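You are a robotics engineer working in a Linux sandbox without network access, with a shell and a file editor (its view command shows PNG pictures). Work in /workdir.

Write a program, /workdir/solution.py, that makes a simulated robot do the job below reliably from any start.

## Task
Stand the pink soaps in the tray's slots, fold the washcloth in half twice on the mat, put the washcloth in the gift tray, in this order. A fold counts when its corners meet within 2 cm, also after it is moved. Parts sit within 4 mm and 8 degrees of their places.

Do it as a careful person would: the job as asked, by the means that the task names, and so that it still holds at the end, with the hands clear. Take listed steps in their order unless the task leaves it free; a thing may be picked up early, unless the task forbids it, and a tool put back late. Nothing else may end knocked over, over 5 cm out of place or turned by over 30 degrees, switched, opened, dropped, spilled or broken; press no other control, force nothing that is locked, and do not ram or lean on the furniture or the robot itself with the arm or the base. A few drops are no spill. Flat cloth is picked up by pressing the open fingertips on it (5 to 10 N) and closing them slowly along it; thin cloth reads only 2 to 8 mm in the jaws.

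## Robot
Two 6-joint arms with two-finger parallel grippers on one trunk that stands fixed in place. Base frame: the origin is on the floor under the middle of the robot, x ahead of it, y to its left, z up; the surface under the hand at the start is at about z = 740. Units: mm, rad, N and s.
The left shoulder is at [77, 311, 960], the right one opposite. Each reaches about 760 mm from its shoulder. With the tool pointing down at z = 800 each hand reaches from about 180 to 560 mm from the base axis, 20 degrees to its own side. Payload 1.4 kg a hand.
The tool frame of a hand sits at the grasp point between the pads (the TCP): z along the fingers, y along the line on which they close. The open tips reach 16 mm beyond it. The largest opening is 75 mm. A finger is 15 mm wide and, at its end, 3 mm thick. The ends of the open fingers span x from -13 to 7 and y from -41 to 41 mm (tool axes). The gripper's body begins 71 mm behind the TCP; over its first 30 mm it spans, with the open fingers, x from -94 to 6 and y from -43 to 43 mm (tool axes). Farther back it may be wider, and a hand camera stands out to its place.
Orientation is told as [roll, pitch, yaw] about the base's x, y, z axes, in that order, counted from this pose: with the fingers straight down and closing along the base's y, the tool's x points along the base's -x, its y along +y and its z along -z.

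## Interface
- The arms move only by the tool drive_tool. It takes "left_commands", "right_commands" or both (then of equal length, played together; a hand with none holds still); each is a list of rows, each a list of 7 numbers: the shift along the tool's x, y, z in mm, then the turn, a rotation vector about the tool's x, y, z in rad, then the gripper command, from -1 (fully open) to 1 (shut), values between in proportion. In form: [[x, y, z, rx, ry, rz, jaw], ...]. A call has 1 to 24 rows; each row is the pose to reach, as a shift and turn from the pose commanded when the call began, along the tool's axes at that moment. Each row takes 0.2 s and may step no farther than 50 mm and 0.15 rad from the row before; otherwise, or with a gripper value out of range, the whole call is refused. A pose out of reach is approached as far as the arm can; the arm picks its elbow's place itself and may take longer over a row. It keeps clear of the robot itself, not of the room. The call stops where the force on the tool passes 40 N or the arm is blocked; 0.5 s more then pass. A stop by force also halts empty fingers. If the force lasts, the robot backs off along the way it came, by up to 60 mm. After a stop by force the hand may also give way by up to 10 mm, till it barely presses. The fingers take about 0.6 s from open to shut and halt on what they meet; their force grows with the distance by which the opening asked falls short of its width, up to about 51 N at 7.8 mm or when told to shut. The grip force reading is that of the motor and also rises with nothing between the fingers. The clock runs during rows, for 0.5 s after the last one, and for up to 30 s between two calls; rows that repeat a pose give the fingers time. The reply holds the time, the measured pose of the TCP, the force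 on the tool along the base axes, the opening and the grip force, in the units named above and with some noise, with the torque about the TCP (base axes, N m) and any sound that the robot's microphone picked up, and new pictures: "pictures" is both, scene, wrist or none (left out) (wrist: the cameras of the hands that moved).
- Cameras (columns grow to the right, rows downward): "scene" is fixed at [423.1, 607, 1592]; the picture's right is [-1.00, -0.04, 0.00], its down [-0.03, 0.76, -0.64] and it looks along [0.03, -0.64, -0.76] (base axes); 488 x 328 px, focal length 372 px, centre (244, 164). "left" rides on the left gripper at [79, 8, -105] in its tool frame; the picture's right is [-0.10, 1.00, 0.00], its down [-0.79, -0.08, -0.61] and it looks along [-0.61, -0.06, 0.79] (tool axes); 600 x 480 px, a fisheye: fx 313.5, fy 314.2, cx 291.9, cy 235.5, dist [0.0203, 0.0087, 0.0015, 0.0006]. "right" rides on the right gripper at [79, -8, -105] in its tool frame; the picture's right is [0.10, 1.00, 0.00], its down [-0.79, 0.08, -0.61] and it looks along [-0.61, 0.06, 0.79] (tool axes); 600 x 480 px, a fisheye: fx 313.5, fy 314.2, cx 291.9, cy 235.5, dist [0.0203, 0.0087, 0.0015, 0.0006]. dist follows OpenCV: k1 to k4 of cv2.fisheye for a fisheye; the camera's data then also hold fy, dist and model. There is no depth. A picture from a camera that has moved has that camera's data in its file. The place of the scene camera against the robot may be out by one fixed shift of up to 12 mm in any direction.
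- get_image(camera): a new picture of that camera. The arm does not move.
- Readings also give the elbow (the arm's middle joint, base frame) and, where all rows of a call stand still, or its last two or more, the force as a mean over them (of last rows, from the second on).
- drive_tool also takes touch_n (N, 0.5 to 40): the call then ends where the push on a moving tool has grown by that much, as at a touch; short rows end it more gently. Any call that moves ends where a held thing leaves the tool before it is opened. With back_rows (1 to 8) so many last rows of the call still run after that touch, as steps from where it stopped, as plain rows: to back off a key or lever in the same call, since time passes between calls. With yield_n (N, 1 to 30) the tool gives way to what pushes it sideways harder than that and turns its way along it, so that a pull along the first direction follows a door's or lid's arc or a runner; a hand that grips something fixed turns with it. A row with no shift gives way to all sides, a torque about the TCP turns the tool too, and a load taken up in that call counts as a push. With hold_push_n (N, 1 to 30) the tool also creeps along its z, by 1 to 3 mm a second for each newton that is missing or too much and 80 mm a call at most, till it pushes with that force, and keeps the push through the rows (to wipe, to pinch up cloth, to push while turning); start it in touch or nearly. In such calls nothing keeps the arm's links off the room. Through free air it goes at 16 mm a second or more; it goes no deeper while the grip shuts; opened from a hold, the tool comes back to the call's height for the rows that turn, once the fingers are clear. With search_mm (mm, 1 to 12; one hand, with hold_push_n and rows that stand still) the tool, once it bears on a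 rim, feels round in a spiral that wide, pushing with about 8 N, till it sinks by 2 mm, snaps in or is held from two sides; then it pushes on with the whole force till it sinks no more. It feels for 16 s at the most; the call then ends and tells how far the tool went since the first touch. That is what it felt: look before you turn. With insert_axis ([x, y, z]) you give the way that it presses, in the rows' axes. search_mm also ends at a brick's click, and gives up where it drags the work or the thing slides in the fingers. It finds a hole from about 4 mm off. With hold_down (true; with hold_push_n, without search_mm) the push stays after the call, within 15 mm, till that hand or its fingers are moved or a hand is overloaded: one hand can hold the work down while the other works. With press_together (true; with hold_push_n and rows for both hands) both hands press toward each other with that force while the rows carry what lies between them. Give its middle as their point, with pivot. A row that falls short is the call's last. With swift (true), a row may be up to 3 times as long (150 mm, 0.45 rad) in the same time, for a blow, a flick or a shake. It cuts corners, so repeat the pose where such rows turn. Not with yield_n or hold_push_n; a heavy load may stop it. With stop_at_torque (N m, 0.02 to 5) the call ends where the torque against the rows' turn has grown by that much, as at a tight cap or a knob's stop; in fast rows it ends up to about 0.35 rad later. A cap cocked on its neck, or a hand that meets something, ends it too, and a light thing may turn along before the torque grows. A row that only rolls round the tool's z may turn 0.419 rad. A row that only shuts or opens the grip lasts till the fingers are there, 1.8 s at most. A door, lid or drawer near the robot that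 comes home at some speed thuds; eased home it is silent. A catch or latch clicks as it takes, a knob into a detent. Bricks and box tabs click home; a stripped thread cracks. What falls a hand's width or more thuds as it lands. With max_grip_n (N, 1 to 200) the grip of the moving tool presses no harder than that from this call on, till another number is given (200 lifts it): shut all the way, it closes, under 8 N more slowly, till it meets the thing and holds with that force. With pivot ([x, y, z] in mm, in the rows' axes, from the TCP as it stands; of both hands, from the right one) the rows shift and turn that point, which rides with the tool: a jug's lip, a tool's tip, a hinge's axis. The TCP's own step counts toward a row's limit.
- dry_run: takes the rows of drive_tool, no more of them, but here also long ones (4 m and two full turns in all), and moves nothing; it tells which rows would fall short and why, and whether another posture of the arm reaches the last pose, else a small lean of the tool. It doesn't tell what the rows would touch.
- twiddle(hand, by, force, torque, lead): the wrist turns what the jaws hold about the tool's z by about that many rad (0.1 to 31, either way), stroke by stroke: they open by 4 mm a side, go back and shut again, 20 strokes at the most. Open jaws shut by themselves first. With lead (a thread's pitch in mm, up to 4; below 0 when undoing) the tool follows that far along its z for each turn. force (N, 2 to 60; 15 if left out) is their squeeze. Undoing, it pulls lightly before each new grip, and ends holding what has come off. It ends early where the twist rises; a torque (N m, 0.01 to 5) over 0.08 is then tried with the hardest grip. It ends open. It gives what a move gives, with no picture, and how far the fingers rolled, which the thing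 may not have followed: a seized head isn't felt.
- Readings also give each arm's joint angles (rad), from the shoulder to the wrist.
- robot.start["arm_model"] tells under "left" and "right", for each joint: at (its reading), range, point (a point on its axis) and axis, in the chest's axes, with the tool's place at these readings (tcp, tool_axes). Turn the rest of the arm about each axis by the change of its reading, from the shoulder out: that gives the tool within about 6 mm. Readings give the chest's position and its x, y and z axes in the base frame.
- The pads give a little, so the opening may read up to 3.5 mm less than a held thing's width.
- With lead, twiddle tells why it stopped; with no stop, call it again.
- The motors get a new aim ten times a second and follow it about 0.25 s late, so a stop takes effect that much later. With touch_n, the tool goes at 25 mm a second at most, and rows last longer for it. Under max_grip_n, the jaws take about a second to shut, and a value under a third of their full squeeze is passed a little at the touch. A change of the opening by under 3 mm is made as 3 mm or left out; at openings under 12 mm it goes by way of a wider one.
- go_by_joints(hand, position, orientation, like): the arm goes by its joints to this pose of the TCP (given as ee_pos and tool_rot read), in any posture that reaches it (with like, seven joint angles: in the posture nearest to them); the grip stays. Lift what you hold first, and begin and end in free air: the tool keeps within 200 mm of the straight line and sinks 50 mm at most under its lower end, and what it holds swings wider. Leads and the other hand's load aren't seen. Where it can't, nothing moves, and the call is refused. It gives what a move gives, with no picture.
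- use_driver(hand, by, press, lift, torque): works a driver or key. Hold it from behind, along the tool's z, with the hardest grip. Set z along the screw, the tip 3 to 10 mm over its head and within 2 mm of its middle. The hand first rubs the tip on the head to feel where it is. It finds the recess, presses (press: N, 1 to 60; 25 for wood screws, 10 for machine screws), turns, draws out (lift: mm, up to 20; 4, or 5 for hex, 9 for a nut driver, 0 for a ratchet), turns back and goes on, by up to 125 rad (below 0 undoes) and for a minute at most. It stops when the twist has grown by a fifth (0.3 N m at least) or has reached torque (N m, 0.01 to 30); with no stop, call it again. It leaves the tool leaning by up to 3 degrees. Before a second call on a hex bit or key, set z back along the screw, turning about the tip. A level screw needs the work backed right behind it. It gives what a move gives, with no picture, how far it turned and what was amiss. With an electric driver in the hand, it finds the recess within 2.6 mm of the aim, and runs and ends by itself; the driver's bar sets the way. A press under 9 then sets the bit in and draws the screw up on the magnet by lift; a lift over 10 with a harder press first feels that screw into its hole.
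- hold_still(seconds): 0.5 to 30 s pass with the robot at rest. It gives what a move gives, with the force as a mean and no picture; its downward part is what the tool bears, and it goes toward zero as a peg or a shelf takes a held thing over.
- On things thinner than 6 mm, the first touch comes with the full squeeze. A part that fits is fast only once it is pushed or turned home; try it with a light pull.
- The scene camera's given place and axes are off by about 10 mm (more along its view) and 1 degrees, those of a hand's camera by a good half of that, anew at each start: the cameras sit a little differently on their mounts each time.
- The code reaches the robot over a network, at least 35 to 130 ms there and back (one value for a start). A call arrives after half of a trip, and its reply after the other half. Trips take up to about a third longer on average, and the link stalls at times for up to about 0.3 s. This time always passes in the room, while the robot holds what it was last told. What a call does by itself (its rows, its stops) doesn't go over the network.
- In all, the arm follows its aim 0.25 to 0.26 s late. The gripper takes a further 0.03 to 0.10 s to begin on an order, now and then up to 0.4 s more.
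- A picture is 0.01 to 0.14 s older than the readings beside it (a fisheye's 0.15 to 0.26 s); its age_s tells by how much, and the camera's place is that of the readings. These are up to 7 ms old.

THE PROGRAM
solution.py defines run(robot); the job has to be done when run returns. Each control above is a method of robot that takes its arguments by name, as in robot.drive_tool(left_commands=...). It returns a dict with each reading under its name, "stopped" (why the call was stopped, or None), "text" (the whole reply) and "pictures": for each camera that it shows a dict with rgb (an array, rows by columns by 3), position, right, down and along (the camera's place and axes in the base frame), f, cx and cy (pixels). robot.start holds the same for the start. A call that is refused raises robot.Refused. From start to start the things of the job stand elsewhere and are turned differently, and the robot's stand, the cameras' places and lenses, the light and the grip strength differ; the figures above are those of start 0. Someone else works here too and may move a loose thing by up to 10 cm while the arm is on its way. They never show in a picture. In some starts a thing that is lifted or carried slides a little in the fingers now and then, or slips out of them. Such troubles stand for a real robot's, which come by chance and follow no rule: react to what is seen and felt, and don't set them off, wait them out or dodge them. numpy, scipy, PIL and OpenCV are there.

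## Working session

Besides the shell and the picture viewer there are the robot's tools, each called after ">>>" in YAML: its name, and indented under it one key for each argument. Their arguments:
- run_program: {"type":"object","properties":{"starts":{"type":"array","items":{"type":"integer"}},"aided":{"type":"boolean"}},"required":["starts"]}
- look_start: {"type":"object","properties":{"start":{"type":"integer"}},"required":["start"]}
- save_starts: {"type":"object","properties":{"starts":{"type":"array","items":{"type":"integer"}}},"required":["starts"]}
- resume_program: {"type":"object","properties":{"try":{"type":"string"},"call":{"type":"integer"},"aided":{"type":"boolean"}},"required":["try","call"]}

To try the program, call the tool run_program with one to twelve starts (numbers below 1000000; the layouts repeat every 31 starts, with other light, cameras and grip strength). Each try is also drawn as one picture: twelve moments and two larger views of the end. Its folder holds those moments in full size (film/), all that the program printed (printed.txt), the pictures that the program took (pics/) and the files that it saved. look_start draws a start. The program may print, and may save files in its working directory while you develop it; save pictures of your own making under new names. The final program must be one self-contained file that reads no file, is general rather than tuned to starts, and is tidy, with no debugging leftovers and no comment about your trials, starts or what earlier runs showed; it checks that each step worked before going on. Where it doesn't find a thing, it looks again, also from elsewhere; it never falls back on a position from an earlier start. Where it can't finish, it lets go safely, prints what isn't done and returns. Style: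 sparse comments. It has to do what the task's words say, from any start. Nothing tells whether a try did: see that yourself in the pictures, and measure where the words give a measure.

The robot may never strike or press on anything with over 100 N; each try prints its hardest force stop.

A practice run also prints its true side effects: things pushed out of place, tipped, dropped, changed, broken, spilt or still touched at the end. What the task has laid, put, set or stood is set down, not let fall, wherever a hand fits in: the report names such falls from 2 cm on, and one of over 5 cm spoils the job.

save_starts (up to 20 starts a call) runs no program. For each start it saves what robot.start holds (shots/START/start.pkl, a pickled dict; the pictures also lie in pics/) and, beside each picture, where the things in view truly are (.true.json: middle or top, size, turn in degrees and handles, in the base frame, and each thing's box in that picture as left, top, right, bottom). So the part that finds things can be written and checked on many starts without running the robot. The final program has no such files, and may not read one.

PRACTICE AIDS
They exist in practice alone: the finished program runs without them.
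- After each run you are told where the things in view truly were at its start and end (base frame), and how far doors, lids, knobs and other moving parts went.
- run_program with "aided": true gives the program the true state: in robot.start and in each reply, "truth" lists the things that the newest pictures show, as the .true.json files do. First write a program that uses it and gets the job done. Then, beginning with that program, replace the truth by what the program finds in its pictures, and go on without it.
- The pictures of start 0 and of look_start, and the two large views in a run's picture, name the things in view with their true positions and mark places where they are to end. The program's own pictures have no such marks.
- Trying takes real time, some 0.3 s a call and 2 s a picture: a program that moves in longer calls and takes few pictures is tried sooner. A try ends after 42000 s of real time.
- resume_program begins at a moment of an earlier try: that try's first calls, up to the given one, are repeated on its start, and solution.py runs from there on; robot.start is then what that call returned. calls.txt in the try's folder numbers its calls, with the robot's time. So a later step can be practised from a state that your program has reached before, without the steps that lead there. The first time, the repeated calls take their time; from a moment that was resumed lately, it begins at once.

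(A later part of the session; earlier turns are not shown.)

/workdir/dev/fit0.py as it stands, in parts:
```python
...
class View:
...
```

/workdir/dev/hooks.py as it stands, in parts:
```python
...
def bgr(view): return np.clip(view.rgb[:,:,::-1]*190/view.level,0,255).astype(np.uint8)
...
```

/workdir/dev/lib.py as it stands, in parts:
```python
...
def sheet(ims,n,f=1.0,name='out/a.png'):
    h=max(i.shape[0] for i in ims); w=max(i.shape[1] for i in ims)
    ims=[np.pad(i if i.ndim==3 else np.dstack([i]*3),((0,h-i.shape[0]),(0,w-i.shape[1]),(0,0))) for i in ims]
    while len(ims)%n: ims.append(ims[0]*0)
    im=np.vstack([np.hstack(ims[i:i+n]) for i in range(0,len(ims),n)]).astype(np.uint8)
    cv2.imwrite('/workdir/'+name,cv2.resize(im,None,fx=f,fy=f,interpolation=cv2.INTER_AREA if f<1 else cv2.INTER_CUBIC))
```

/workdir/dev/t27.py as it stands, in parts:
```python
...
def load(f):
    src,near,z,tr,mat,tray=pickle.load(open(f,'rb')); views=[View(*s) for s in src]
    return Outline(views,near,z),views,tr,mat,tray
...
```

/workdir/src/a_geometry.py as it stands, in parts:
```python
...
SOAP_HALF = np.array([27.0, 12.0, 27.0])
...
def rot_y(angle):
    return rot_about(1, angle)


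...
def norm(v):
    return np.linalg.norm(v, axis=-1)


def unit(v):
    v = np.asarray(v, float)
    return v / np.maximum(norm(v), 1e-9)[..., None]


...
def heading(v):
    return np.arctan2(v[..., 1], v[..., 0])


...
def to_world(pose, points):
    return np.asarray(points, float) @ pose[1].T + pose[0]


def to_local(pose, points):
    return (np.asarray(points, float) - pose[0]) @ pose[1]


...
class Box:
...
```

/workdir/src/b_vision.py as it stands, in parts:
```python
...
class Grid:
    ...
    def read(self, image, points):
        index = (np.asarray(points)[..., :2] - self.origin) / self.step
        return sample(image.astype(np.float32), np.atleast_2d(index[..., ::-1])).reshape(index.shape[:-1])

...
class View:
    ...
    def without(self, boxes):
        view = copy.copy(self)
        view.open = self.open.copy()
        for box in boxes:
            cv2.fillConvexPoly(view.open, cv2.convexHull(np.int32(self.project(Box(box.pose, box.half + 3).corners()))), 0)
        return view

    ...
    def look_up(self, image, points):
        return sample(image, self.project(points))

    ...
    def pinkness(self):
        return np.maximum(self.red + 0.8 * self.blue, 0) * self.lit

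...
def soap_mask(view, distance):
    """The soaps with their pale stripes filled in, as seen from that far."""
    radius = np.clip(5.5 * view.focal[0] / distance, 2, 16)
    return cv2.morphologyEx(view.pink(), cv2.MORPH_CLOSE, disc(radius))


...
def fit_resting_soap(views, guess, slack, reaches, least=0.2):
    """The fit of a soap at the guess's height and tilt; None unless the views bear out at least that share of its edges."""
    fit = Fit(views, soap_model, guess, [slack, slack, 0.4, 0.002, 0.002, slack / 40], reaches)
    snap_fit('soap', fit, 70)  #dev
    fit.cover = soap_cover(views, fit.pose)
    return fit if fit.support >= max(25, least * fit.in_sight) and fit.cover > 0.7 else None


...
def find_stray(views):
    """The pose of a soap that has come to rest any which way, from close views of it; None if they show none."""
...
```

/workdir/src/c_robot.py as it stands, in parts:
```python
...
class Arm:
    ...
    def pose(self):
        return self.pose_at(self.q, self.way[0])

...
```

```bash
cd /workdir; python3 - <<'E'
import glob,pickle
seen=set()
for f in sorted(glob.glob('runs/*/k*stray*.pkl')):
    d=pickle.load(open(f,'rb'))
    for t in d[-1] if isinstance(d[-1],list) else []:
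        if isinstance(t,dict) and t.get('tilt',0)>3:
            k=(f.split('/')[1],tuple(t['centre']))
            if k not in seen: seen.add(k); print(f,{a:b for a,b in t.items() if a not in('box','name')})
E
cat src/h_main.py; cat src/g_cloth.py
```

```text
runs/076_start0/k008_stray.pkl {'centre': [450.0, -297.0, 758.0], 'size': [54.0, 24.0, 54.0], 'yaw': -146.0, 'tilt': 90, 'foot_top_z': [746.0, 771.0]}
runs/076_start0/k010_stray.pkl {'centre': [216.0, 346.0, 27.0], 'size': [54.0, 24.0, 54.0], 'yaw': 177.0, 'tilt': 90, 'foot_top_z': [0.0, 54.0]}
runs/076_start0/k056_stray.pkl {'centre': [620.0, -293.0, 874.0], 'size': [54.0, 24.0, 54.0], 'yaw': -62.0, 'tilt': 109, 'foot_top_z': [851.0, 898.0]}
runs/076_start0/k057_stray.pkl {'centre': [567.0, -259.0, 878.0], 'size': [54.0, 24.0, 54.0], 'yaw': -91.0, 'tilt': 102, 'foot_top_z': [860.0, 896.0]}
runs/076_start0/k058_stray.pkl {'centre': [618.0, -324.0, 882.0], 'size': [54.0, 24.0, 54.0], 'yaw': 70.0, 'tilt': 76, 'foot_top_z': [860.0, 905.0]}
runs/076_start0/k059_stray.pkl {'centre': [594.0, -316.0, 885.0], 'size': [54.0, 24.0, 54.0], 'yaw': 94.0, 'tilt': 76, 'foot_top_z': [866.0, 904.0]}
runs/076_start0/k060_stray.pkl {'centre': [587.0, -252.0, 891.0], 'size': [54.0, 24.0, 54.0], 'yaw': -99.0, 'tilt': 106, 'foot_top_z': [869.0, 914.0]}
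runs/076_start0/k061_stray.pkl {'centre': [607.0, -215.0, 880.0], 'size': [54.0, 24.0, 54.0], 'yaw': -52.0, 'tilt': 93, 'foot_top_z': [861.0, 899.0]}
runs/076_start0/k062_stray.pkl {'centre': [572.0, -188.0, 889.0], 'size': [54.0, 24.0, 54.0], 'yaw': -88.0, 'tilt': 105, 'foot_top_z': [869.0, 909.0]}
runs/076_start0/k068_stray.pkl {'centre': [552.0, -299.0, 758.0], 'size': [54.0, 24.0, 54.0], 'yaw': 134.0, 'tilt': 90, 'foot_top_z': [746.0, 771.0]}
runs/076_start21/k011_stray.pkl {'centre': [404.0, -661.0, 783.0], 'size': [54.0, 24.0, 54.0], 'yaw': 99.0, 'tilt': 90, 'foot_top_z': [771.0, 796.0]}
runs/076_start21/k011_stray.pkl {'centre': [500.0, -264.0, 761.0], 'size': [54.0, 24.0, 54.0], 'yaw': -53.0, 'tilt': 101, 'foot_top_z': [742.0, 781.0]}
runs/076_start21/k032_stray.pkl {'centre': [408.0, -661.0, 783.0], 'size': [54.0, 24.0, 54.0], 'yaw': 100.0, 'tilt': 90, 'foot_top_z': [770.0, 795.0]}
runs/076_start21/k051_stray.pkl {'centre': [449.0, -250.0, 868.0], 'size': [54.0, 24.0, 54.0], 'yaw': 34.0, 'tilt': 87, 'foot_top_z': [851.0, 884.0]}
runs/076_start21/k058_stray.pkl {'centre': [382.0, -676.0, 782.0], 'size': [54.0, 24.0, 54.0], 'yaw': -82.0, 'tilt': 90, 'foot_top_z': [770.0, 795.0]}
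runs/076_start21/k058_stray.pkl {'centre': [503.0, -263.0, 761.0], 'size': [54.0, 24.0, 54.0], 'yaw': -52.0, 'tilt': 100, 'foot_top_z': [742.0, 780.0]}
runs/076_start21/k083_stray.pkl {'centre': [505.0, -261.0, 761.0], 'size': [54.0, 24.0, 54.0], 'yaw': -55.0, 'tilt': 100, 'foot_top_z': [742.0, 779.0]}
runs/076_start21/k087_stray.pkl {'centre': [530.0, -236.0, 757.0], 'size': [54.0, 24.0, 54.0], 'yaw': -54.0, 'tilt': 95, 'foot_top_z': [742.0, 772.0]}
runs/076_start3/k010_stray.pkl {'centre': [409.0, -4.0, 764.0], 'size': [54.0, 24.0, 54.0], 'yaw': 141.0, 'tilt': 77, 'foot_top_z': [746.0, 782.0]}
runs/076_start3/k010_stray.pkl {'centre': [545.0, -350.0, 758.0], 'size': [54.0, 24.0, 54.0], 'yaw': 12.0, 'tilt': 90, 'foot_top_z': [746.0, 770.0]}
runs/076_start3/k010_stray.pkl {'centre': [544.0, -268.0, 759.0], 'size': [54.0, 24.0, 54.0], 'yaw': 14.0, 'tilt': 90, 'foot_top_z': [746.0, 771.0]}
runs/076_start3/k054_stray.pkl {'centre': [393.0, -171.0, 754.0], 'size': [54.0, 24.0, 54.0], 'yaw': -116.0, 'tilt': 90, 'foot_top_z': [742.0, 766.0]}
runs/076_start3/k065_stray.pkl {'centre': [551.0, -373.0, 758.0], 'size': [54.0, 24.0, 54.0], 'yaw': 15.0, 'tilt': 90, 'foot_top_z': [745.0, 770.0]}
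runs/076_start3/k065_stray.pkl {'centre': [560.0, -173.0, 774.0], 'size': [54.0, 24.0, 54.0], 'yaw': 122.0, 'tilt': 180, 'foot_top_z': [747.0, 802.0]}
runs/076_start3/k084_stray.pkl {'centre': [363.0, -154.0, 754.0], 'size': [54.0, 24.0, 54.0], 'yaw': 30.0, 'tilt': 90, 'foot_top_z': [742.0, 766.0]}
runs/076_start3/k084_stray.pkl {'centre': [556.0, -366.0, 758.0], 'size': [54.0, 24.0, 54.0], 'yaw': 12.0, 'tilt': 90, 'foot_top_z': [745.0, 770.0]}
runs/076_start3/k084_stray.pkl {'centre': [577.0, -167.0, 774.0], 'size': [54.0, 24.0, 54.0], 'yaw': 118.0, 'tilt': 180, 'foot_top_z': [747.0, 802.0]}
runs/076_start3/k084_stray.pkl {'centre': [555.0, -261.0, 759.0], 'size': [54.0, 24.0, 54.0], 'yaw': 11.0, 'tilt': 90, 'foot_top_z': [746.0, 771.0]}
runs/076_start3/k097_stray.pkl {'centre': [532.0, -192.0, 774.0], 'size': [54.0, 24.0, 54.0], 'yaw': 90.0, 'tilt': 90, 'foot_top_z': [747.0, 801.0]}
runs/076_start3/k109_stray.pkl {'centre': [533.0, -191.0, 774.0], 'size': [54.0, 24.0, 54.0], 'yaw': 90.0, 'tilt': 90, 'foot_top_z': [747.0, 801.0]}
runs/076_start3/k109_stray.pkl {'centre': [543.0, -265.0, 852.0], 'size': [54.0, 24.0, 54.0], 'yaw': 83.0, 'tilt': 81, 'foot_top_z': [823.0, 880.0]}
runs/076_start3/k110_stray.pkl {'centre': [562.0, -269.0, 850.0], 'size': [54.0, 24.0, 54.0], 'yaw': -78.0, 'tilt': 92, 'foot_top_z': [831.0, 870.0]}
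runs/076_start3/k111_stray.pkl {'centre': [533.0, -193.0, 774.0], 'size': [54.0, 24.0, 54.0], 'yaw': 90.0, 'tilt': 90, 'foot_top_z': [747.0, 801.0]}
runs/076_start3/k111_stray.pkl {'centre': [471.0, -109.0, 767.0], 'size': [54.0, 24.0, 54.0], 'yaw': 70.0, 'tilt': 86, 'foot_top_z': [742.0, 792.0]}
runs/076_start3/k125_stray.pkl {'centre': [513.0, -194.0, 774.0], 'size': [54.0, 24.0, 54.0], 'yaw': 90.0, 'tilt': 90, 'foot_top_z': [747.0, 801.0]}
runs/076_start3/k125_stray.pkl {'centre': [549.0, -296.0, 871.0], 'size': [54.0, 24.0, 54.0], 'yaw': -99.0, 'tilt': 81, 'foot_top_z': [848.0, 895.0]}
runs/076_start3/k125_stray.pkl {'centre': [556.0, -170.0, 774.0], 'size': [54.0, 24.0, 54.0], 'yaw': 118.0, 'tilt': 180, 'foot_top_z': [747.0, 802.0]}
runs/076_start3/k125_stray.pkl {'centre': [534.0, -263.0, 759.0], 'size': [54.0, 24.0, 54.0], 'yaw': 11.0, 'tilt': 90, 'foot_top_z': [746.0, 771.0]}
runs/076_start3/k130_stray.pkl {'centre': [493.0, -198.0, 774.0], 'size': [54.0, 24.0, 54.0], 'yaw': 90.0, 'tilt': 90, 'foot_top_z': [747.0, 801.0]}
runs/076_start3/k130_stray.pkl {'centre': [505.0, -280.0, 859.0], 'size': [54.0, 24.0, 54.0], 'yaw': 72.0, 'tilt': 98, 'foot_top_z': [832.0, 886.0]}
runs/076_start3/k130_stray.pkl {'centre': [536.0, -173.0, 774.0], 'size': [54.0, 24.0, 54.0], 'yaw': 118.0, 'tilt': 180, 'foot_top_z': [747.0, 802.0]}
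runs/076_start3/k130_stray.pkl {'centre': [514.0, -266.0, 759.0], 'size': [54.0, 24.0, 54.0], 'yaw': 11.0, 'tilt': 90, 'foot_top_z': [746.0, 771.0]}
runs/077_start21/k012_stray.pkl {'centre': [366.0, -687.0, 783.0], 'size': [54.0, 24.0, 54.0], 'yaw': 142.0, 'tilt': 90, 'foot_top_z': [771.0, 795.0]}
runs/077_start21/k012_stray.pkl {'centre': [392.0, -302.0, 761.0], 'size': [54.0, 24.0, 54.0], 'yaw': -58.0, 'tilt': 92, 'foot_top_z': [746.0, 776.0]}
runs/077_start21/k021_stray.pkl {'centre': [333.0, -670.0, 783.0], 'size': [54.0, 24.0, 54.0], 'yaw': 106.0, 'tilt': 90, 'foot_top_z': [771.0, 795.0]}
runs/077_start21/k021_stray.pkl {'centre': [430.0, -594.0, 870.0], 'size': [54.0, 24.0, 54.0], 'yaw': -3.0, 'tilt': 69, 'foot_top_z': [841.0, 900.0]}
runs/077_start21/k027_stray.pkl {'centre': [310.0, -654.0, 782.0], 'size': [54.0, 24.0, 54.0], 'yaw': 98.0, 'tilt': 90, 'foot_top_z': [770.0, 795.0]}
runs/077_start21/k027_stray.pkl {'centre': [374.0, -595.0, 871.0], 'size': [54.0, 24.0, 54.0], 'yaw': -11.0, 'tilt': 71, 'foot_top_z': [839.0, 903.0]}
runs/077_start3/k010_stray.pkl {'centre': [400.0, -27.0, 776.0], 'size': [54.0, 24.0, 54.0], 'yaw': -127.0, 'tilt': 9, 'foot_top_z': [746.0, 805.0]}
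runs/077_start3/k010_stray.pkl {'centre': [556.0, -334.0, 758.0], 'size': [54.0, 24.0, 54.0], 'yaw': 21.0, 'tilt': 90, 'foot_top_z': [746.0, 770.0]}
runs/077_start3/k010_stray.pkl {'centre': [494.0, -280.0, 774.0], 'size': [54.0, 24.0, 54.0], 'yaw': -36.0, 'tilt': 100, 'foot_top_z': [746.0, 802.0]}
runs/077_start3/k023_stray.pkl {'centre': [355.0, -114.0, 754.0], 'size': [54.0, 24.0, 54.0], 'yaw': 3.0, 'tilt': 90, 'foot_top_z': [742.0, 766.0]}
runs/078_start12/k008_stray.pkl {'centre': [309.0, 61.0, 778.0], 'size': [54.0, 24.0, 54.0], 'yaw': -171.0, 'tilt': 13, 'foot_top_z': [745.0, 810.0]}
runs/078_start12/k008_stray.pkl {'centre': [454.0, -215.0, 759.0], 'size': [54.0, 24.0, 54.0], 'yaw': 76.0, 'tilt': 90, 'foot_top_z': [746.0, 771.0]}
runs/078_start21/k010_stray.pkl {'centre': [379.0, -793.0, 752.0], 'size': [54.0, 24.0, 54.0], 'yaw': -176.0, 'tilt': 90, 'foot_top_z': [740.0, 764.0]}
runs/078_start21/k010_stray.pkl {'centre': [393.0, -301.0, 761.0], 'size': [54.0, 24.0, 54.0], 'yaw': -62.0, 'tilt': 93, 'foot_top_z': [746.0, 776.0]}
runs/078_start21/k020_stray.pkl {'centre': [676.0, -306.0, 752.0], 'size': [54.0, 24.0, 54.0], 'yaw': -50.0, 'tilt': 90, 'foot_top_z': [740.0, 764.0]}
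runs/079_start73/k023_stray.pkl {'centre': [335.0, 184.0, 752.0], 'size': [54.0, 24.0, 54.0], 'yaw': 1.0, 'tilt': 90, 'foot_top_z': [740.0, 764.0]}
runs/087_start152/k012_stray.pkl {'centre': [315.0, -239.0, 783.0], 'size': [54.0, 24.0, 54.0], 'yaw': 121.0, 'tilt': 58, 'foot_top_z': [746.0, 820.0]}
runs/087_start152/k017_stray.pkl {'centre': [312.0, -231.0, 788.0], 'size': [54.0, 24.0, 54.0], 'yaw': -73.0, 'tilt': 104, 'foot_top_z': [754.0, 821.0]}
# ---------------------------------------------------------------- the job

def run(robot):
    rig = Rig(robot)
    soaps = Soaps(rig)
    cloth = Washcloth(rig, soaps)
    try:
        Survey(rig).run()
        soaps.run()
        note('SOAPS DONE')  #dev
        cloth.run()
        note('CLOTH DONE', cloth_truth(rig))  #dev
        soaps.recount()
        print("Done.")
    except (Trouble, robot.Refused, ValueError) as trouble:
        note('TROUBLE', trouble)  #dev
        steps = ["standing the soaps in the slots", "folding the washcloth", "laying it in the tray"]
        print("Not done: %s (%s)." % (", ".join(steps[len(soaps.filled) == len(SLOT_YS):]), trouble))
    for step in (soaps.set_aside, rig.draw_back, lambda: rig.park(*rig.arms)):
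        with contextlib.suppress(Trouble, robot.Refused):
            step()
# ---------------------------------------------------------------- the cloth

class Washcloth:
    """Spreads the washcloth, folds it twice and lays it in the tray."""

    def __init__(self, rig, soaps):
        self.rig, self.soaps = rig, soaps
        self.random = np.random.default_rng(0)
        self.folds, self.frame, self.floor = 0, None, MAT_Z
        self.bottom_corner = self.ledges = self.overhang = None
        self.released, self.lays, self.poor_flats, self.poor_halves = [], [], [], []
        self.surprises = self.strokes_left = self.area_before = 0

    def run(self):
        for _ in range(200):
            try:
                if self.advance():
                    return
                self.surprises = 0
            except Surprise as surprise:
                note('SURPRISE', surprise)  #dev
                self.surprises += 1
                self.rig.draw_back()
                if self.surprises > 7:
                    raise Trouble(str(surprise))
        raise Trouble("the washcloth could not be folded neatly")

    def advance(self):
        """Look at the cloth and do the next thing that it needs; True if it needs nothing more."""
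        _T['frame'] = self.frame  #dev
        if _T['t'] > _T.setdefault('t0', _T['t']) + _T.get('limit', 1500): raise Trouble('time limit')  #dev
        self.soaps.check_tray()
        near = None if self.frame is None else self.frame[:2]
        outline = self.look(near, (190, 150, 105)[self.folds], self.floor + 3 + self.folds * LAYER / 2)
        if not self.folds:
            flat = None if self.frame is None or self.surprises > 2 else outline.flat_frame(self.frame)
            if outline.area < min(0.62 * 4 * FLAT.prod(), 1.1 * self.area_before):
                self.part_layers(outline)
            elif flat is None or not self.fold(flat, outline):
                self.spread(outline)
            return False
        half = (HALF, QUARTER)[self.folds - 1]
        frame, off = outline.folded_frame(self.frame, half, range(self.folds))
        sound = np.abs(off).max() < 25 and norm(frame[:2] - near) < 45 and self.surprises < 3
        if not sound and not self.surprises:
            raise Surprise("the folded washcloth doesn't look as it should")
        if sound and self.folds == 1 and (aligned := self.align(moved(frame, across=(off[1] - off[3]) / 2))):
            self.fold_again(*aligned)
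            return False
        spread, shift = self.misfit(frame) if sound and self.folds == 2 else (np.inf, np.zeros(2))
        neat, on_mat, top = spread < ALLOWED_SPREAD, self.floor == MAT_Z, self.floor + 3.5 * LAYER
        if on_mat and self.strokes_left and max(ALLOWED_SPREAD - spread, 1.5) < norm(shift) < 35:
            self.strokes_left -= 1
            self.stroke(frame, 22 * unit(shift) - 8, shift, top)
        elif neat and on_mat:
            self.stow(frame, outline)
        elif neat and self.lies_in_tray(outline):
            return True
        elif neat and self.strokes_left:
            # On the smooth wood a stroke slides the whole stack.
            self.strokes_left -= 1
            self.stroke(frame, np.zeros(2), 0.6 * in_frame(frame, self.bed_centre()), top)
        else:
            self.unfold(frame, half, outline)
        return False

    def lies_in_tray(self, outline):
        local = to_local(self.soaps.tray, np.insert(outline.contour, 2, self.floor, axis=1))
        return box_distance(local[:, 0] - BED_X, local[:, 1], BED_HALF).max() < 8

    def spread(self, outline):
        """Lay the cloth out by two corners; where no two promise well, draw it out by one."""
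        corners = [(place, inward, doubt + 0.8 * sum(norm(held - place[:2]) < 70 for held in self.released))
                   for place, inward, doubt in outline.corners() if to_local(self.rig.mat, place)[0] > BENCH_FRONT + 4]
        pairs = [(a[2] + b[2], [a, b]) for a, b in itertools.combinations(corners, 2) if 110 < norm(a[0] - b[0]) < 295]
        plans, (frames, costs) = [], self.flat_places()
        for doubt, pair in sorted(pairs, key=lambda pair: pair[0])[:5]:
            if doubt < 5 and not any(cost < doubt for cost, _ in plans):
                plan = self.plan_spreading(pair, outline, frames, costs - costs[0])
                plans += [(doubt + 0.3 * plan[0], plan)] if plan else []
        if plans:
            plan = min(plans, key=lambda plan: plan[0])[1]
        else:
            ways = itertools.product(sorted(corners, key=lambda corner: corner[2]), (290, 200))
            plan = next(filter(None, (self.plan_dragging(CORNER_GRIP, corner, outline, frames[0, :2], lift) for corner, lift in ways)), None)
        if plan is None:
            raise Surprise("the washcloth has no corner that a hand can take")
        note('SPREAD' if plans else 'DRAG', [r[0, :2] for r in plan[2].values()])  #dev
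        self.handle(CORNER_GRIP, plan[2], outline)
        self.frame, self.released = plan[1][:4], self.released[-4:] + [rows[-1, :2] for rows in plan[2].values()]
        if plans:
            self.lays, self.area_before = self.lays + [self.frame], outline.area

    def part_layers(self, outline):
        """Stroke across a cloth that stays doubled, so that the corners of its layers come apart."""
< truncated lines 177-283 >
... farther)], self.soaps.solids(), IF_NEED_BE_NARROWLY)
        if plan is None:
            self.poor_halves.append(half)
            raise Surprise("the folded washcloth is out of reach")
        _T['frame'] = half; note('FOLD 2', half, farther, cloth_truth(self.rig))  #dev
        self.handle(END_GRIP, plan[2], None)
        self.folds, self.frame, self.strokes_left = 2, moved(half, across=-CLOTH_HALF / 2), 3

    def misfit(self, quarter):
        """How far apart the corners of the twice folded cloth are, and the shift of its top layer that would help."""
        _T['frame'] = quarter; note('QUARTER' if self.floor == MAT_Z else 'IN TRAY', quarter, cloth_truth(self.rig))  #dev
        corners = self.corners_at(quarter)
        shift = corners[1] + [(self.ledges[1] - self.ledges[0]) / 2, -1] - corners[0]
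        note('  spread %.1f' % norm(corners - corners[:, None]).max(), shift)  #dev
        return norm(corners - corners[:, None]).max(), shift - np.clip(shift, [-3, -2], [3, 2])

    def stow(self, quarter, outline):
        self.soaps.inspect_tray()
        arm, (beds, askew) = self.rig.right, self.beds(quarter[3])
        costs = stowing_cost(arm, quarter, beds, self.soaps.tray) + askew
        plan = best_plan(self.rig, beds, costs, lambda bed: [into_tray(arm, quarter, bed, self.soaps.tray)], self.soaps.solids(), IF_NEED_BE_NARROWLY)
        if plan is None:
            self.poor_halves.append(moved(quarter, across=CLOTH_HALF / 2))
            raise Surprise("the folded washcloth can't be brought to the tray")
        _T['frame'] = quarter; note('STOW', cloth_truth(self.rig))  #dev
        self.handle(STACK_GRIP, plan[2], outline)
        self.frame, self.floor, self.strokes_left = plan[1], self.soaps.tray[0][2] + TRAY_FLOOR, 3

    def look(self, near, radius, z):
        """The cloth's outline; it is sought within a radius of a place, then wherever it seems to be."""
        rig = self.rig
        for attempt in range(4):
            if near is None or attempt == 2:
                rig.park(*rig.arms)
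                near = Outline([rig.scene_view()], rig.mat[0], z).centre
            views = rig.look(rig.nearer_arm(near), at_height(near, z), 170 + radius, 3, radius)
            outline = Outline(views, near, z)
            keep_views('cloth', views, near, z, truth('washcloth'), rig.mat, self.soaps.tray)  #dev
            note('look', outline.centre, int(outline.area), outline.whole, np.array([c[2] for c in outline.corners()][:5]), cloth_truth(rig))  #dev
            snap_outline(outline, views)  #dev
            if outline.whole:
                break
            near, radius = outline.centre, min(radius + 40, 220)
        return outline

    def places(self, half, elbow_room, reach, step=20):
        """Frames on and about the mat in which a rectangle has room; how awkward it is in each, and how far off the mat."""
        rig, span = self.rig, np.arange(-reach, reach + 1, step)
        x, y, turn = np.array(list(itertools.product(span, span, np.arange(24) * np.pi / 12))).T
        frames = np.c_[to_world(rig.mat, np.c_[x, y, 0 * x])[:, :2], turn + heading(rig.mat[1][:, 0]), np.ones(len(x))]
        x, y, _ = np.moveaxis(to_local(rig.mat, placed(frames, rim(half, 300, 0)[0])[..., :3]), -1, 0)
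        off_mat = np.maximum(np.maximum(np.abs(x), np.abs(y)) - MAT_HALF, 0).max(-1)
        points = placed(frames, np.vstack([rim(half + elbow_room, 30, 0)[0], np.zeros(4)]), MAT_Z + 8)[..., :3]
        gaps = [thing.gap(points).min(-1) for thing in (tray_box(self.soaps.tray), self.soaps.bystanders)]
        room = np.min(gaps + [x.min(-1) - BENCH_FRONT + 5, y.min(-1) - BENCH_RIGHT], axis=0)
        awkward = np.maximum(25 - room, 0) / 12 + np.maximum(5 - room, 0) / 6
        return frames[room > -5], awkward[room > -5], off_mat[room > -5]

    def flat_places(self):
        """The best frames to lay the cloth out in for the first fold, and their costs."""
        frames, awkward, off_mat = self.places(FLAT, np.array([15, 20]), 160)
        costs = awkward + off_mat / 50 + 1.5 * likeness(frames, self.poor_flats) + 0.3 * likeness(frames, self.lays[2:])
        frames, costs = cheapest(1200, frames, costs)
        frames, costs = np.vstack([frames, moved(frames, hand=-1)]), np.tile(costs, 2)
        return cheapest(300, frames, costs + joint_cost([first_fold(arm, frames, frames) for arm in self.rig.arms]))

    def plan_spreading(self, corners, outline, frames, costs):
        """Lay the cloth out by two corners in one of some frames."""
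        def tasks(flat, order):
            pair = corners[::order]
            hand = np.sign(wrap(heading(outline.centre - pair[1][0][:2]) - heading(pair[0][0] - pair[1][0])))
            return [spreading(arm, corner, flat, hand) for arm, corner in zip(self.rig.arms, pair)]

        options, totals = [], []
        for order in (1, -1):
            edge = heading(order * (corners[0][0] - corners[1][0]))
            swing = np.abs(wrap(edge - frames[:, 2] - frames[:, 3] * np.pi / 2))
            options.append(np.c_[frames, np.full(len(frames), order)])
            totals.append(costs + joint_cost(tasks(frames, order)) + np.where(swing < 2, 0.2 * swing, np.inf))
        return best_plan(self.rig, np.vstack(options), np.concatenate(totals), lambda o: tasks(o[:4], int(o[4])), self.soaps.solids())

    def plan_dragging(self, grip, corner, outline, goal, lift):
        """Draw the cloth by one corner till it lies about a goal."""
        frames, awkward, _ = self.places(DRAG_HALF, 15, 160)
        away = np.abs(wrap(frames[:, 2] - heading(corner[0][:2] - outline.centre)))
        frames, costs = cheapest(300, frames, awkward + norm(frames[:, :2] - goal) / 40 + 0.6 * away + self.random.uniform(0, 0.5, len(frames)))
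        options = np.vstack([np.c_[frames, np.full(len(frames), i)] for i in (0, 1)])
        costs = np.concatenate([costs + dragging(arm, grip, corner, frames, lift).cost() for arm in self.rig.arms])
        return best_plan(self.rig, options, costs, lambda o: [dragging(self.rig.arms[int(o[4])], grip, corner, o[:4], lift)], self.soaps.solids())

    def beds(self, hand):
        """The frames in which the folded cloth fits into the tray."""
        askew = np.tile([0, -0.12, 0.12], 4)
        turns = heading(self.soaps.tray[1][:, 0]) + np.repeat(np.arange(4), 3) * np.pi / 2 + askew
        return np.array([[*self.bed_centre(), turn, hand] for turn in turns]), 4 * np.abs(askew)

    def bed_centre(self):
        return to_world(self.soaps.tray, [BED_X, 0, 0])[:2]

    def finishing_costs(self, halves):
        """What it costs to make the second fold in these frames with each arm, and to put the cloth in the tray."""
        rig, costs = self.rig, np.zeros(len(halves))
        for hand in (-1, 1):
            some = halves[:, 3] == hand
            if some.any():
                beds, askew = self.beds(hand)
                quarters = moved(halves[some], across=-CLOTH_HALF / 2)
                costs[some] = (stowing_cost(rig.right, quarters[:, None], beds, self.soaps.tray) + askew).min(-1)
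        tasks = [second_fold(arm, halves) for arm in rig.arms]
        return np.array([costs + task.cost() + 7 * END_GRIP.snag(rig.mat, task.start) for task in tasks])

    def plan_first_fold(self, middle):
        """The options are the frame to lay the cloth in, the one to take it in and the end to carry afterwards."""
        def tasks(half, flat):
            return [first_fold(arm, flat, half) for arm in self.rig.arms]

        frames, awkward, off_mat = self.places(HALF, np.array([10, 30]), 120, 13)
        costs = awkward + (off_mat / 25) ** 2 + norm(frames[:, :2] - middle[:2]) / 300 + 1.5 * likeness(frames, self.poor_halves)
        frames, costs = cheapest(1500, frames, costs)
        finish = {hand: self.finishing_costs(moved(frames, hand=hand)).min(0) for hand in (1, -1)}
        options, totals = [], []
        for turn, hand in itertools.product(np.arange(4) * np.pi / 2, (1, -1)):
            flat, halves = moved(middle, turn=turn, hand=hand * middle[3]), moved(frames, hand=hand)
            swing = np.abs(wrap(halves[:, 2] - flat[2]))
            cost = costs + joint_cost(tasks(halves, flat)) + np.where(swing < 1, 0.5 * swing, np.inf) + abs(np.sin(turn))
            for end in (1, -1):
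                options.append(np.c_[halves, np.tile([*flat, end], (len(halves), 1))])
                totals.append(cost + finish[hand * end])
        return best_plan(self.rig, np.vstack(options), np.concatenate(totals), lambda o: tasks(o[:4], o[4:8]), self.soaps.solids())

    def press(self, grip, routes, outline):
        """Press the open fingers on the cloth at the start of their routes; how far off the hands were aimed for that."""
        rig, arms = self.rig, list(routes)
        offsets = {arm: np.zeros(3) for arm in arms}

        def poses(height):
            return {arm: shifted(fingers_at(grip.opened(routes[arm][0], grip.opening)), offsets[arm] + height * UP) for arm in arms}

        rig.park(*[arm for arm in rig.arms if arm not in routes])
        rig.swing({arm: arm.joints(pose) for arm, pose in poses(70).items()}, {arm: grip.opening for arm in arms})
        if outline and not self.surprises and not all(outline.agrees_with(rig.view(arm)) for arm in arms):
            raise Surprise("the washcloth is no longer where it was")
        for attempt in range(3):
            rig.settle(poses(10 + LAYER * grip.layers), min(grip.tolerance, 3))
            rig.follow({arm: [pose] for arm, pose in poses(2).items()}, 12)
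            rig.stay(arms, 2, pushes={arm: -grip.force * UP for arm in arms}, max_grip_n=200)
            slides = {arm: grip.slide(arm, routes[arm][0]) for arm in arms}
            note('pressed', *[np.r_[slides[arm][:2], arm.tip[2] - MAT_Z, arm.force[2]].round(1) for arm in arms])  #dev
            if attempt == 2 or max(map(norm, slides.values())) < grip.tolerance:
                break
            rig.follow({arm: [pose] for arm, pose in poses(8 + LAYER * grip.layers).items()}, 12, pushes={arm: np.zeros(3) for arm in arms})
            offsets = {arm: offsets[arm] - (0.9, 0.6)[attempt] * slides[arm] for arm in arms}
        return offsets

    def shut(self, grip, routes, offsets):
        """Shut the pressed fingers. In a sweep the hands lean into it and go ahead of the jaws, so that the inner fingers stay put."""
        rig, arms = self.rig, list(routes)
        width = grip.opening
        for _ in range(4):
            widths = np.r_[width, np.arange(width, 12, -7.0), 0, 0]
            paths = {arm: [arm.joints(shifted(fingers_at(grip.opened(routes[arm][0], w)), offsets[arm]), arm.way[0])
                           for w in np.r_[width, widths[2:], 0]] for arm in arms}
            pushes = {arm: [-grip.force * at_height(grip.bracing * direction(grip.outward(routes[arm][0])), 1)] * len(widths) for arm in arms}
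            if rig.play(paths, {arm: widths for arm in arms}, pushes):
                break
            note('  widths', *[arm.width for arm in arms])  #dev
            width = min(arm.width for arm in arms)
        note('shut', *[(arm.width, grip.slide(arm, routes[arm][0])[:2]) for arm in arms], cloth_truth(rig))  #dev
        jammed = [arm for arm in arms if arm.width > 8 + 4 * grip.layers]
        if jammed:
            rig.follow({arm: [shifted(arm.target, 6 * UP)] * 3 for arm in jammed}, 3, pushes={arm: np.zeros(3) for arm in jammed})
            note('JAMMED', *[arm.width for arm in arms])  #dev
        if min(arm.width for arm in arms) < 1.8:
            self.let_go(grip, {arm: rows[:1] for arm, rows in routes.items()})
            raise Surprise("the fingers missed the washcloth")

    def stroke(self, frame, place, shift, z):
        """Draw the top layer along with the fingertips, by a shift through a place in a frame."""
        rig, shift = self.rig, shift + np.where(shift < 0, *SPRING) * unit(shift)
        closings = heading(shift) + np.arange(4) * np.pi / 4
        stops = np.array([placed(frame, [[*(place + share * shift), 0, closing] for share in (-0.5, 0.5)], z - 4) for closing in closings])
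        tasks = [Task(arm, STROKE, own[:1], own[1:]) for arm in rig.arms for own in stops]
        costs = [task.cost() + norm(task.start[:2] - arm_base(task.arm.side)[:2]) / 500 for task in tasks]
        plan = best_plan(rig, tasks, costs, lambda task: [task], self.soaps.solids())
        if plan is None:
            raise Surprise("the folded washcloth is out of reach")
        arm, routes = plan[1].arm, plan[2]
        self.press(STROKE, routes, None)
        along = unit(routes[arm][1, :3] - routes[arm][0, :3])
        goal = arm.tip + norm(shift) * along
        for gain in (1.0, 0.8, 0.6, 0.6):
            if (goal - arm.tip) @ along > 1.5:
                rig.follow({arm: [shifted(arm.target, gain * at_height(goal - arm.tip, 0))]}, 6)
        note('stroked', place.round(), shift.round(), 'short', in_frame(frame, goal[:2]) - in_frame(frame, arm.tip[:2]), 'z', arm.tip[2] - MAT_Z, arm.force, cloth_truth(rig))  #dev
        rig.follow({arm: [shifted(arm.pose, 70 * UP)]}, 15, pushes={arm: np.zeros(3)})

    def lead(self, routes, step=20.0):
        """Follow the routes to their ends, whether or not the cloth keeps up."""
        rig = self.rig
        rig.stay(list(routes), 1, pushes={arm: np.zeros(3) for arm in routes})
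        ahead = {arm: in_between(rows, 3)[1:] for arm, rows in routes.items()}
        for _ in range(4):
            if rig.follow({arm: zip(*fingers_at(rows)) for arm, rows in ahead.items()}, step):
                break
            reached = np.argmin(sum(norm(rows[:, :3] - arm.tip) for arm, rows in ahead.items()))
            ahead = {arm: rows[min(reached + 1, len(rows) - 1):] for arm, rows in ahead.items()}
        note('led', *[(arm.width, arm.tip - routes[arm][-1, :3]) for arm in routes], cloth_truth(rig))  #dev

    def let_go(self, grip, routes):
        """Open the fingers at the ends of their routes; an inner finger that stands on the cloth doesn't drag it."""
        rig, arms = self.rig, list(routes)
        if grip is STACK_GRIP:
            widths, heights = np.array([(14, 0), (21, 0), (28, 0), (35, 0), (35, 0), (42, 9), (50, 18), (58, 27), (58, 50), (58, 70)]).T
            paths = {arm: [arm.joints(fingers_at(grip.parted(rows[-1], width, height)), arm.way[0]) for width, height in zip(widths, heights)]
                     for arm, rows in routes.items()}
            rig.play(paths, {arm: np.r_[0, widths[:-1]] for arm in arms}, {arm: np.zeros(3) for arm in arms})
        else:
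            rig.stay(arms, 3, {arm: [grip.release] * 3 for arm in arms}, {arm: np.zeros(3) for arm in arms})
            rig.follow({arm: [shifted(arm.target, 70 * UP)] for arm in arms})

    def handle(self, grip, routes, outline):
        self.shut(grip, routes, self.press(grip, routes, outline))
        self.lead(routes)
        self.let_go(grip, routes)
```

```bash
cd /workdir; cat dev/lib.py; grep -n "source" src/*.py; cat > dev/t107.py <<'E'
# unwrapped faces of soaps in hover views
exec(open('/workdir/dev/lib.py').read())
def mkview(s): return View(*s)
rows=[]
for f in sorted(glob.glob('/workdir/runs/%s/k*hover.pkl'%sys.argv[1]))[:int(sys.argv[2])]:
    srcs,soap=pickle.load(open(f,'rb')); v=mkview(srcs[0])
    fit=fit_resting_soap([v],soap,4,(14,9,6,4,3,3))
    if not fit: continue
    P=fit.pose; s=np.arange(-27,27.1,0.25); t=np.arange(-12,12.1,0.5); ims=[]
    for k in (-1,0,1):
        R=rot_y(k*np.pi/2); pts=np.array([[[a,b,27] for a in s] for b in t])@R.T
        face=unit(to_local(P,v.pose[0])-R@[0,0,27])@R[:,2]
        im=v.look_up(bgr(v),to_world(P,pts)); im=np.clip(im*(230/max(np.percentile(im,95),1)),0,255).astype(np.uint8)*np.uint8(face>0.15)
        ims.append(np.pad(im,((2,2),(3,3),(0,0))))
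    rows.append(np.hstack(ims))
sheet(rows,2)
E
python3 dev/t107.py '097_start[12]*' 36
```

```text
import glob,pickle,json,time,os,sys
for _f in sorted(glob.glob('/workdir/src/*.py')): exec(compile(open(_f).read(),_f,'exec'))
exec(compile(open('/workdir/dev/hooks.py').read(),'hooks','exec'))
np.set_printoptions(precision=2,suppress=True,linewidth=220)
def things(s):
    o={}
    for c in ['scene','right','left']:
        for t in json.load(open(f'/workdir/shots/{s%31}/pics/000_{c}.true.json'))['things']: o[(t['name'],tuple(t.get('centre',t.get('top'))))]=t
    return list(o.values())
def sheet(ims,n,f=1.0,name='out/a.png'):
    h=max(i.shape[0] for i in ims); w=max(i.shape[1] for i in ims)
    ims=[np.pad(i if i.ndim==3 else np.dstack([i]*3),((0,h-i.shape[0]),(0,w-i.shape[1]),(0,0))) for i in ims]
    while len(ims)%n: ims.append(ims[0]*0)
    im=np.vstack([np.hstack(ims[i:i+n]) for i in range(0,len(ims),n)]).astype(np.uint8)
    cv2.imwrite('/workdir/'+name,cv2.resize(im,None,fx=f,fy=f,interpolation=cv2.INTER_AREA if f<1 else cv2.INTER_CUBIC))
src/c_robot.py:357:        view.source = (picture, pose, arm.white, self.hidden_by_fingers(arm, picture))  #dev
src/c_robot.py:418:        view.source = (picture, self.scene_pose, self.scene_white, view.open < 0.5)  #dev
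```

View /workdir/out/a.png

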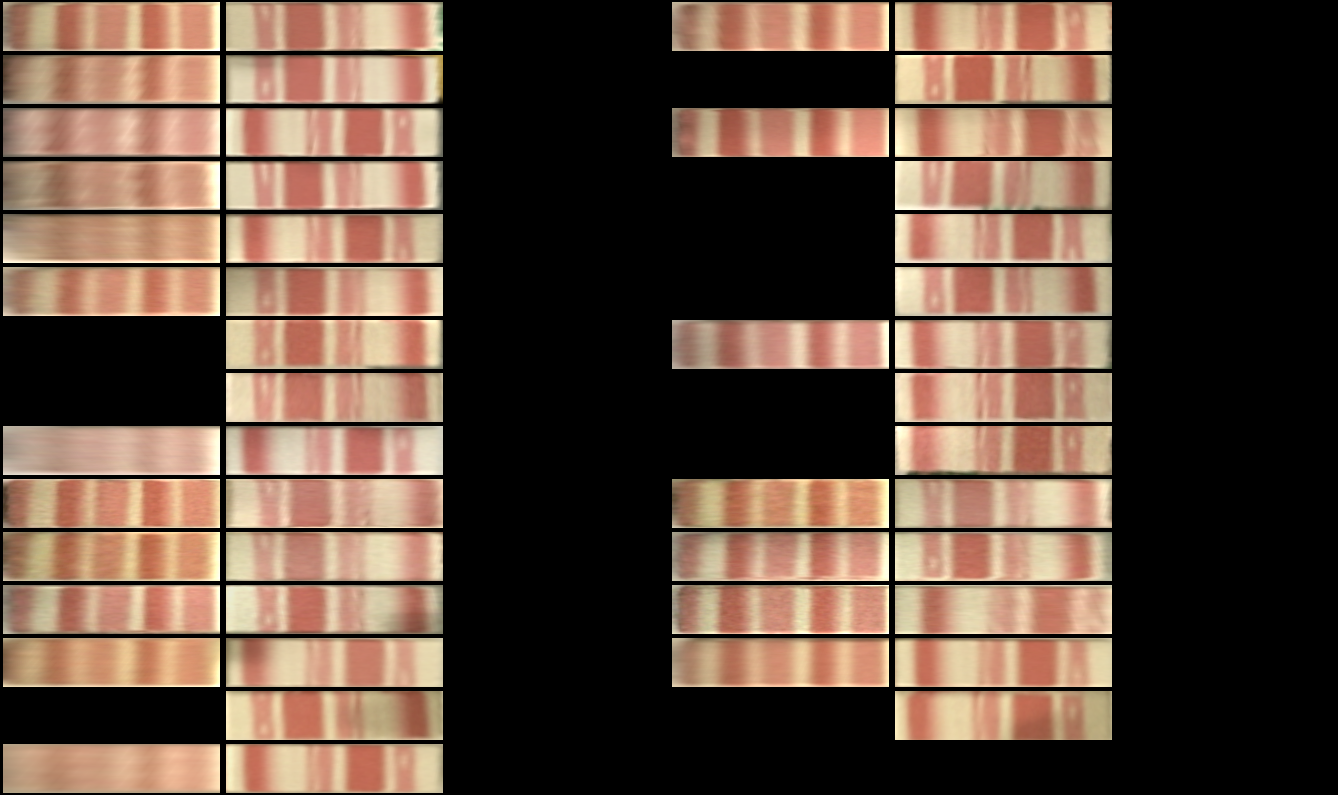

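```bash
cd /workdir; cat > dev/t108.py <<'E'
# broad faces of the soaps in the first stock views
exec(open('/workdir/dev/lib.py').read())
def marbling(views, soap):
    span = np.arange(-23, 23.1, 1.0)
    total = 0
    for view in views:
        eye = to_local(soap, view.pose[0])
        points = to_world(soap, np.array([[[x, np.copysign(SOAP_HALF[1], eye[1]), z] for z in span] for x in span]))
        seen = view.look_up(view.pinkness(), points)
        weight = (max(abs(eye[1]) - SOAP_HALF[1], 0) / (eye @ eye)) ** 2 * view.look_up(view.open * soap_mask(view, norm(eye)), points)
        total = total + weight * (seen - cv2.GaussianBlur(seen, (0, 0), 4))
    return total / (np.linalg.norm(total) + 1e-20)
if __name__=='__main__' and len(sys.argv)>1:
  rows=[]
  for d in sorted(glob.glob('/workdir/runs/%s'%sys.argv[1])):
    fs=sorted(glob.glob(d+'/k*stock.pkl'))
    if not fs: continue
    srcs,tray,loose=pickle.load(open(fs[0],'rb')); views=[View(*s) for s in srcs]
    for soap in (loose+loose)[:4]:
        m=marbling(views,soap); rows.append(np.pad(np.clip(128+2800*m.T[::-1],0,255).astype(np.uint8),1))
  sheet(rows,12,2.4)
E
python3 dev/t108.py '09[4-7]_start*'
```

```text
(no output)
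```

View /workdir/out/a.png

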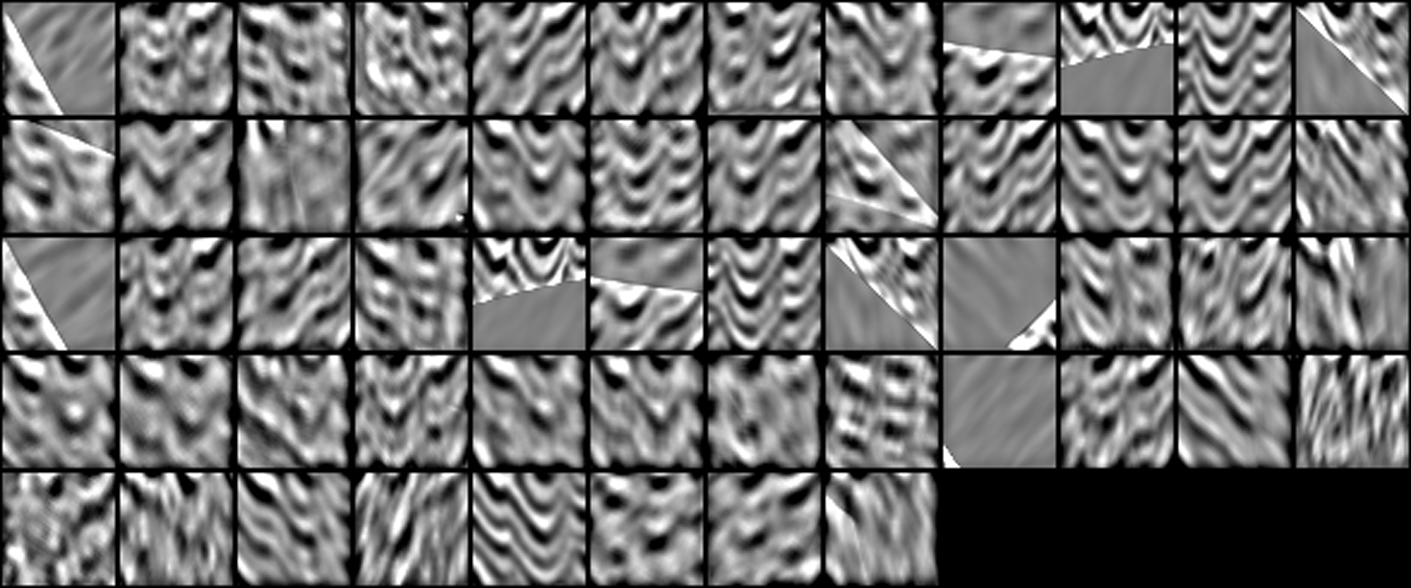

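```bash
cd /workdir; cat > dev/t109.py <<'E'
# all faces of strays in close views
exec(open('/workdir/dev/lib.py').read())
out=[]
for f in ['076_start0/k008','076_start0/k068','076_start3/k010','076_start3/k054','076_start21/k011','077_start21/k012','077_start3/k010','077_start3/k023','078_start12/k008','078_start21/k010','078_start21/k020','079_start73/k023','087_start152/k012','087_start152/k017']+[x[14:-10] for x in sorted(glob.glob('/workdir/runs/09[4-7]*/k*stray.pkl'))][:8]:
    srcs,boxes,place,tr=pickle.load(open('/workdir/runs/%s_stray.pkl'%f,'rb')); views=[View(*s).without([Box(b,SOAP_HALF) for b in boxes]) for s in srcs]
    P=find_stray(views)
    if P is not None: out.append((f,srcs,boxes,P,tr))
pickle.dump(out,open('/workdir/out/strays.pkl','wb'))
E
python3 dev/t109.py > /dev/null; cat > dev/t110.py <<'E'
exec(open('/workdir/dev/lib.py').read())
rows=[]
for f,srcs,boxes,P,tr in pickle.load(open('/workdir/out/strays.pkl','rb')):
    views=[View(*s) for s in srcs]; span=np.arange(-28,28.1,0.33)
    v=max(views,key=lambda v:abs(to_local(P,v.pose[0])[1])/norm(to_local(P,v.pose[0]))**2); eye=to_local(P,v.pose[0])
    im=v.look_up(bgr(v),to_world(P,np.array([[[x*np.sign(-eye[1]),np.copysign(12,eye[1]),z] for x in span] for z in span[::-1]])))
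    im=np.clip(im*(230/max(np.percentile(im,95),1)),0,255).astype(np.uint8); cv2.putText(im,'%d'%len(rows),(2,14),0,0.5,(255,0,0),2)
    t=min(tr,key=lambda t:norm(np.array(t['centre'])-P[0])) if tr else {}
    print(len(rows),f,eye.round(),P[1][2].round(2),'yaw',round(np.degrees(heading(P[1][:,0]))),t.get('yaw'),t.get('tilt')); rows.append(im)
sheet(rows,8)
E
python3 dev/t110.py
```

```text
0 076_start0/k008 [ 34. 195. -38.] [-0.01  1.   -0.02] yaw -146 -146.0 90
1 076_start0/k068 [  0. 237.  33.] [ 0.01  1.   -0.02] yaw 44 134.0 90
2 076_start3/k010 [-34. 209.   6.] [-0.05  1.   -0.  ] yaw 12 12.0 90
3 076_start3/k054 [ -30. -211.   12.] [-0.1  -1.   -0.01] yaw -169 12.0 90
4 076_start21/k011 [-28. 200. -14.] [-0.04  0.98 -0.19] yaw -171 99.0 90
5 077_start21/k012 [ -79. -247.  -45.] [-0.03 -1.    0.01] yaw 142 142.0 90
6 077_start3/k010 [ 21. 224.  60.] [-0.02  1.    0.03] yaw 111 21.0 90
7 077_start3/k023 [ -24. -238.   77.] [-0.05 -1.    0.02] yaw -69 21.0 90
8 078_start12/k008 [  56. -168. -128.] [ 0.02 -1.    0.01] yaw -13 76.0 90
9 078_start21/k010 [ -29.  232. -117.] [-0.01  1.    0.01] yaw 7 -176.0 90
10 078_start21/k020 [  52.  183. -132.] [-0.05  1.   -0.06] yaw -152 -62.0 93
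11 079_start73/k023 [ 131. -197.  -54.] [-0.   -1.    0.01] yaw -90 1.0 90
12 087_start152/k012 [-125. -147. -138.] [-0.85 -0.04 -0.52] yaw 126 121.0 58
13 087_start152/k017 [   7.  148. -192.] [ 0.26  0.07 -0.96] yaw -58 -73.0 104
14 094_start174/k004 [-117. -106.  174.] [-0.02  0.01  1.  ] yaw -45 -46.0 0
15 094_start174/k021 [-165. -143.   63.] [-0.95 -0.23 -0.21] yaw -178 -46.0 0
16 094_start174/k028 [-200.  427.  -25.] [-1.    0.   -0.01] yaw -73 -46.0 0
17 094_start174/k029 [181. 131. -72.] [ 1.  0. -0.] yaw 102 58.0 0
18 094_start174/k038 [-166. -126.  105.] [-1.  -0.1  0. ] yaw -134 -46.0 0
19 094_start176/k026 [ 14. 103. 215.] [0.03 0.   1.  ] yaw -149 -149.0 0
```

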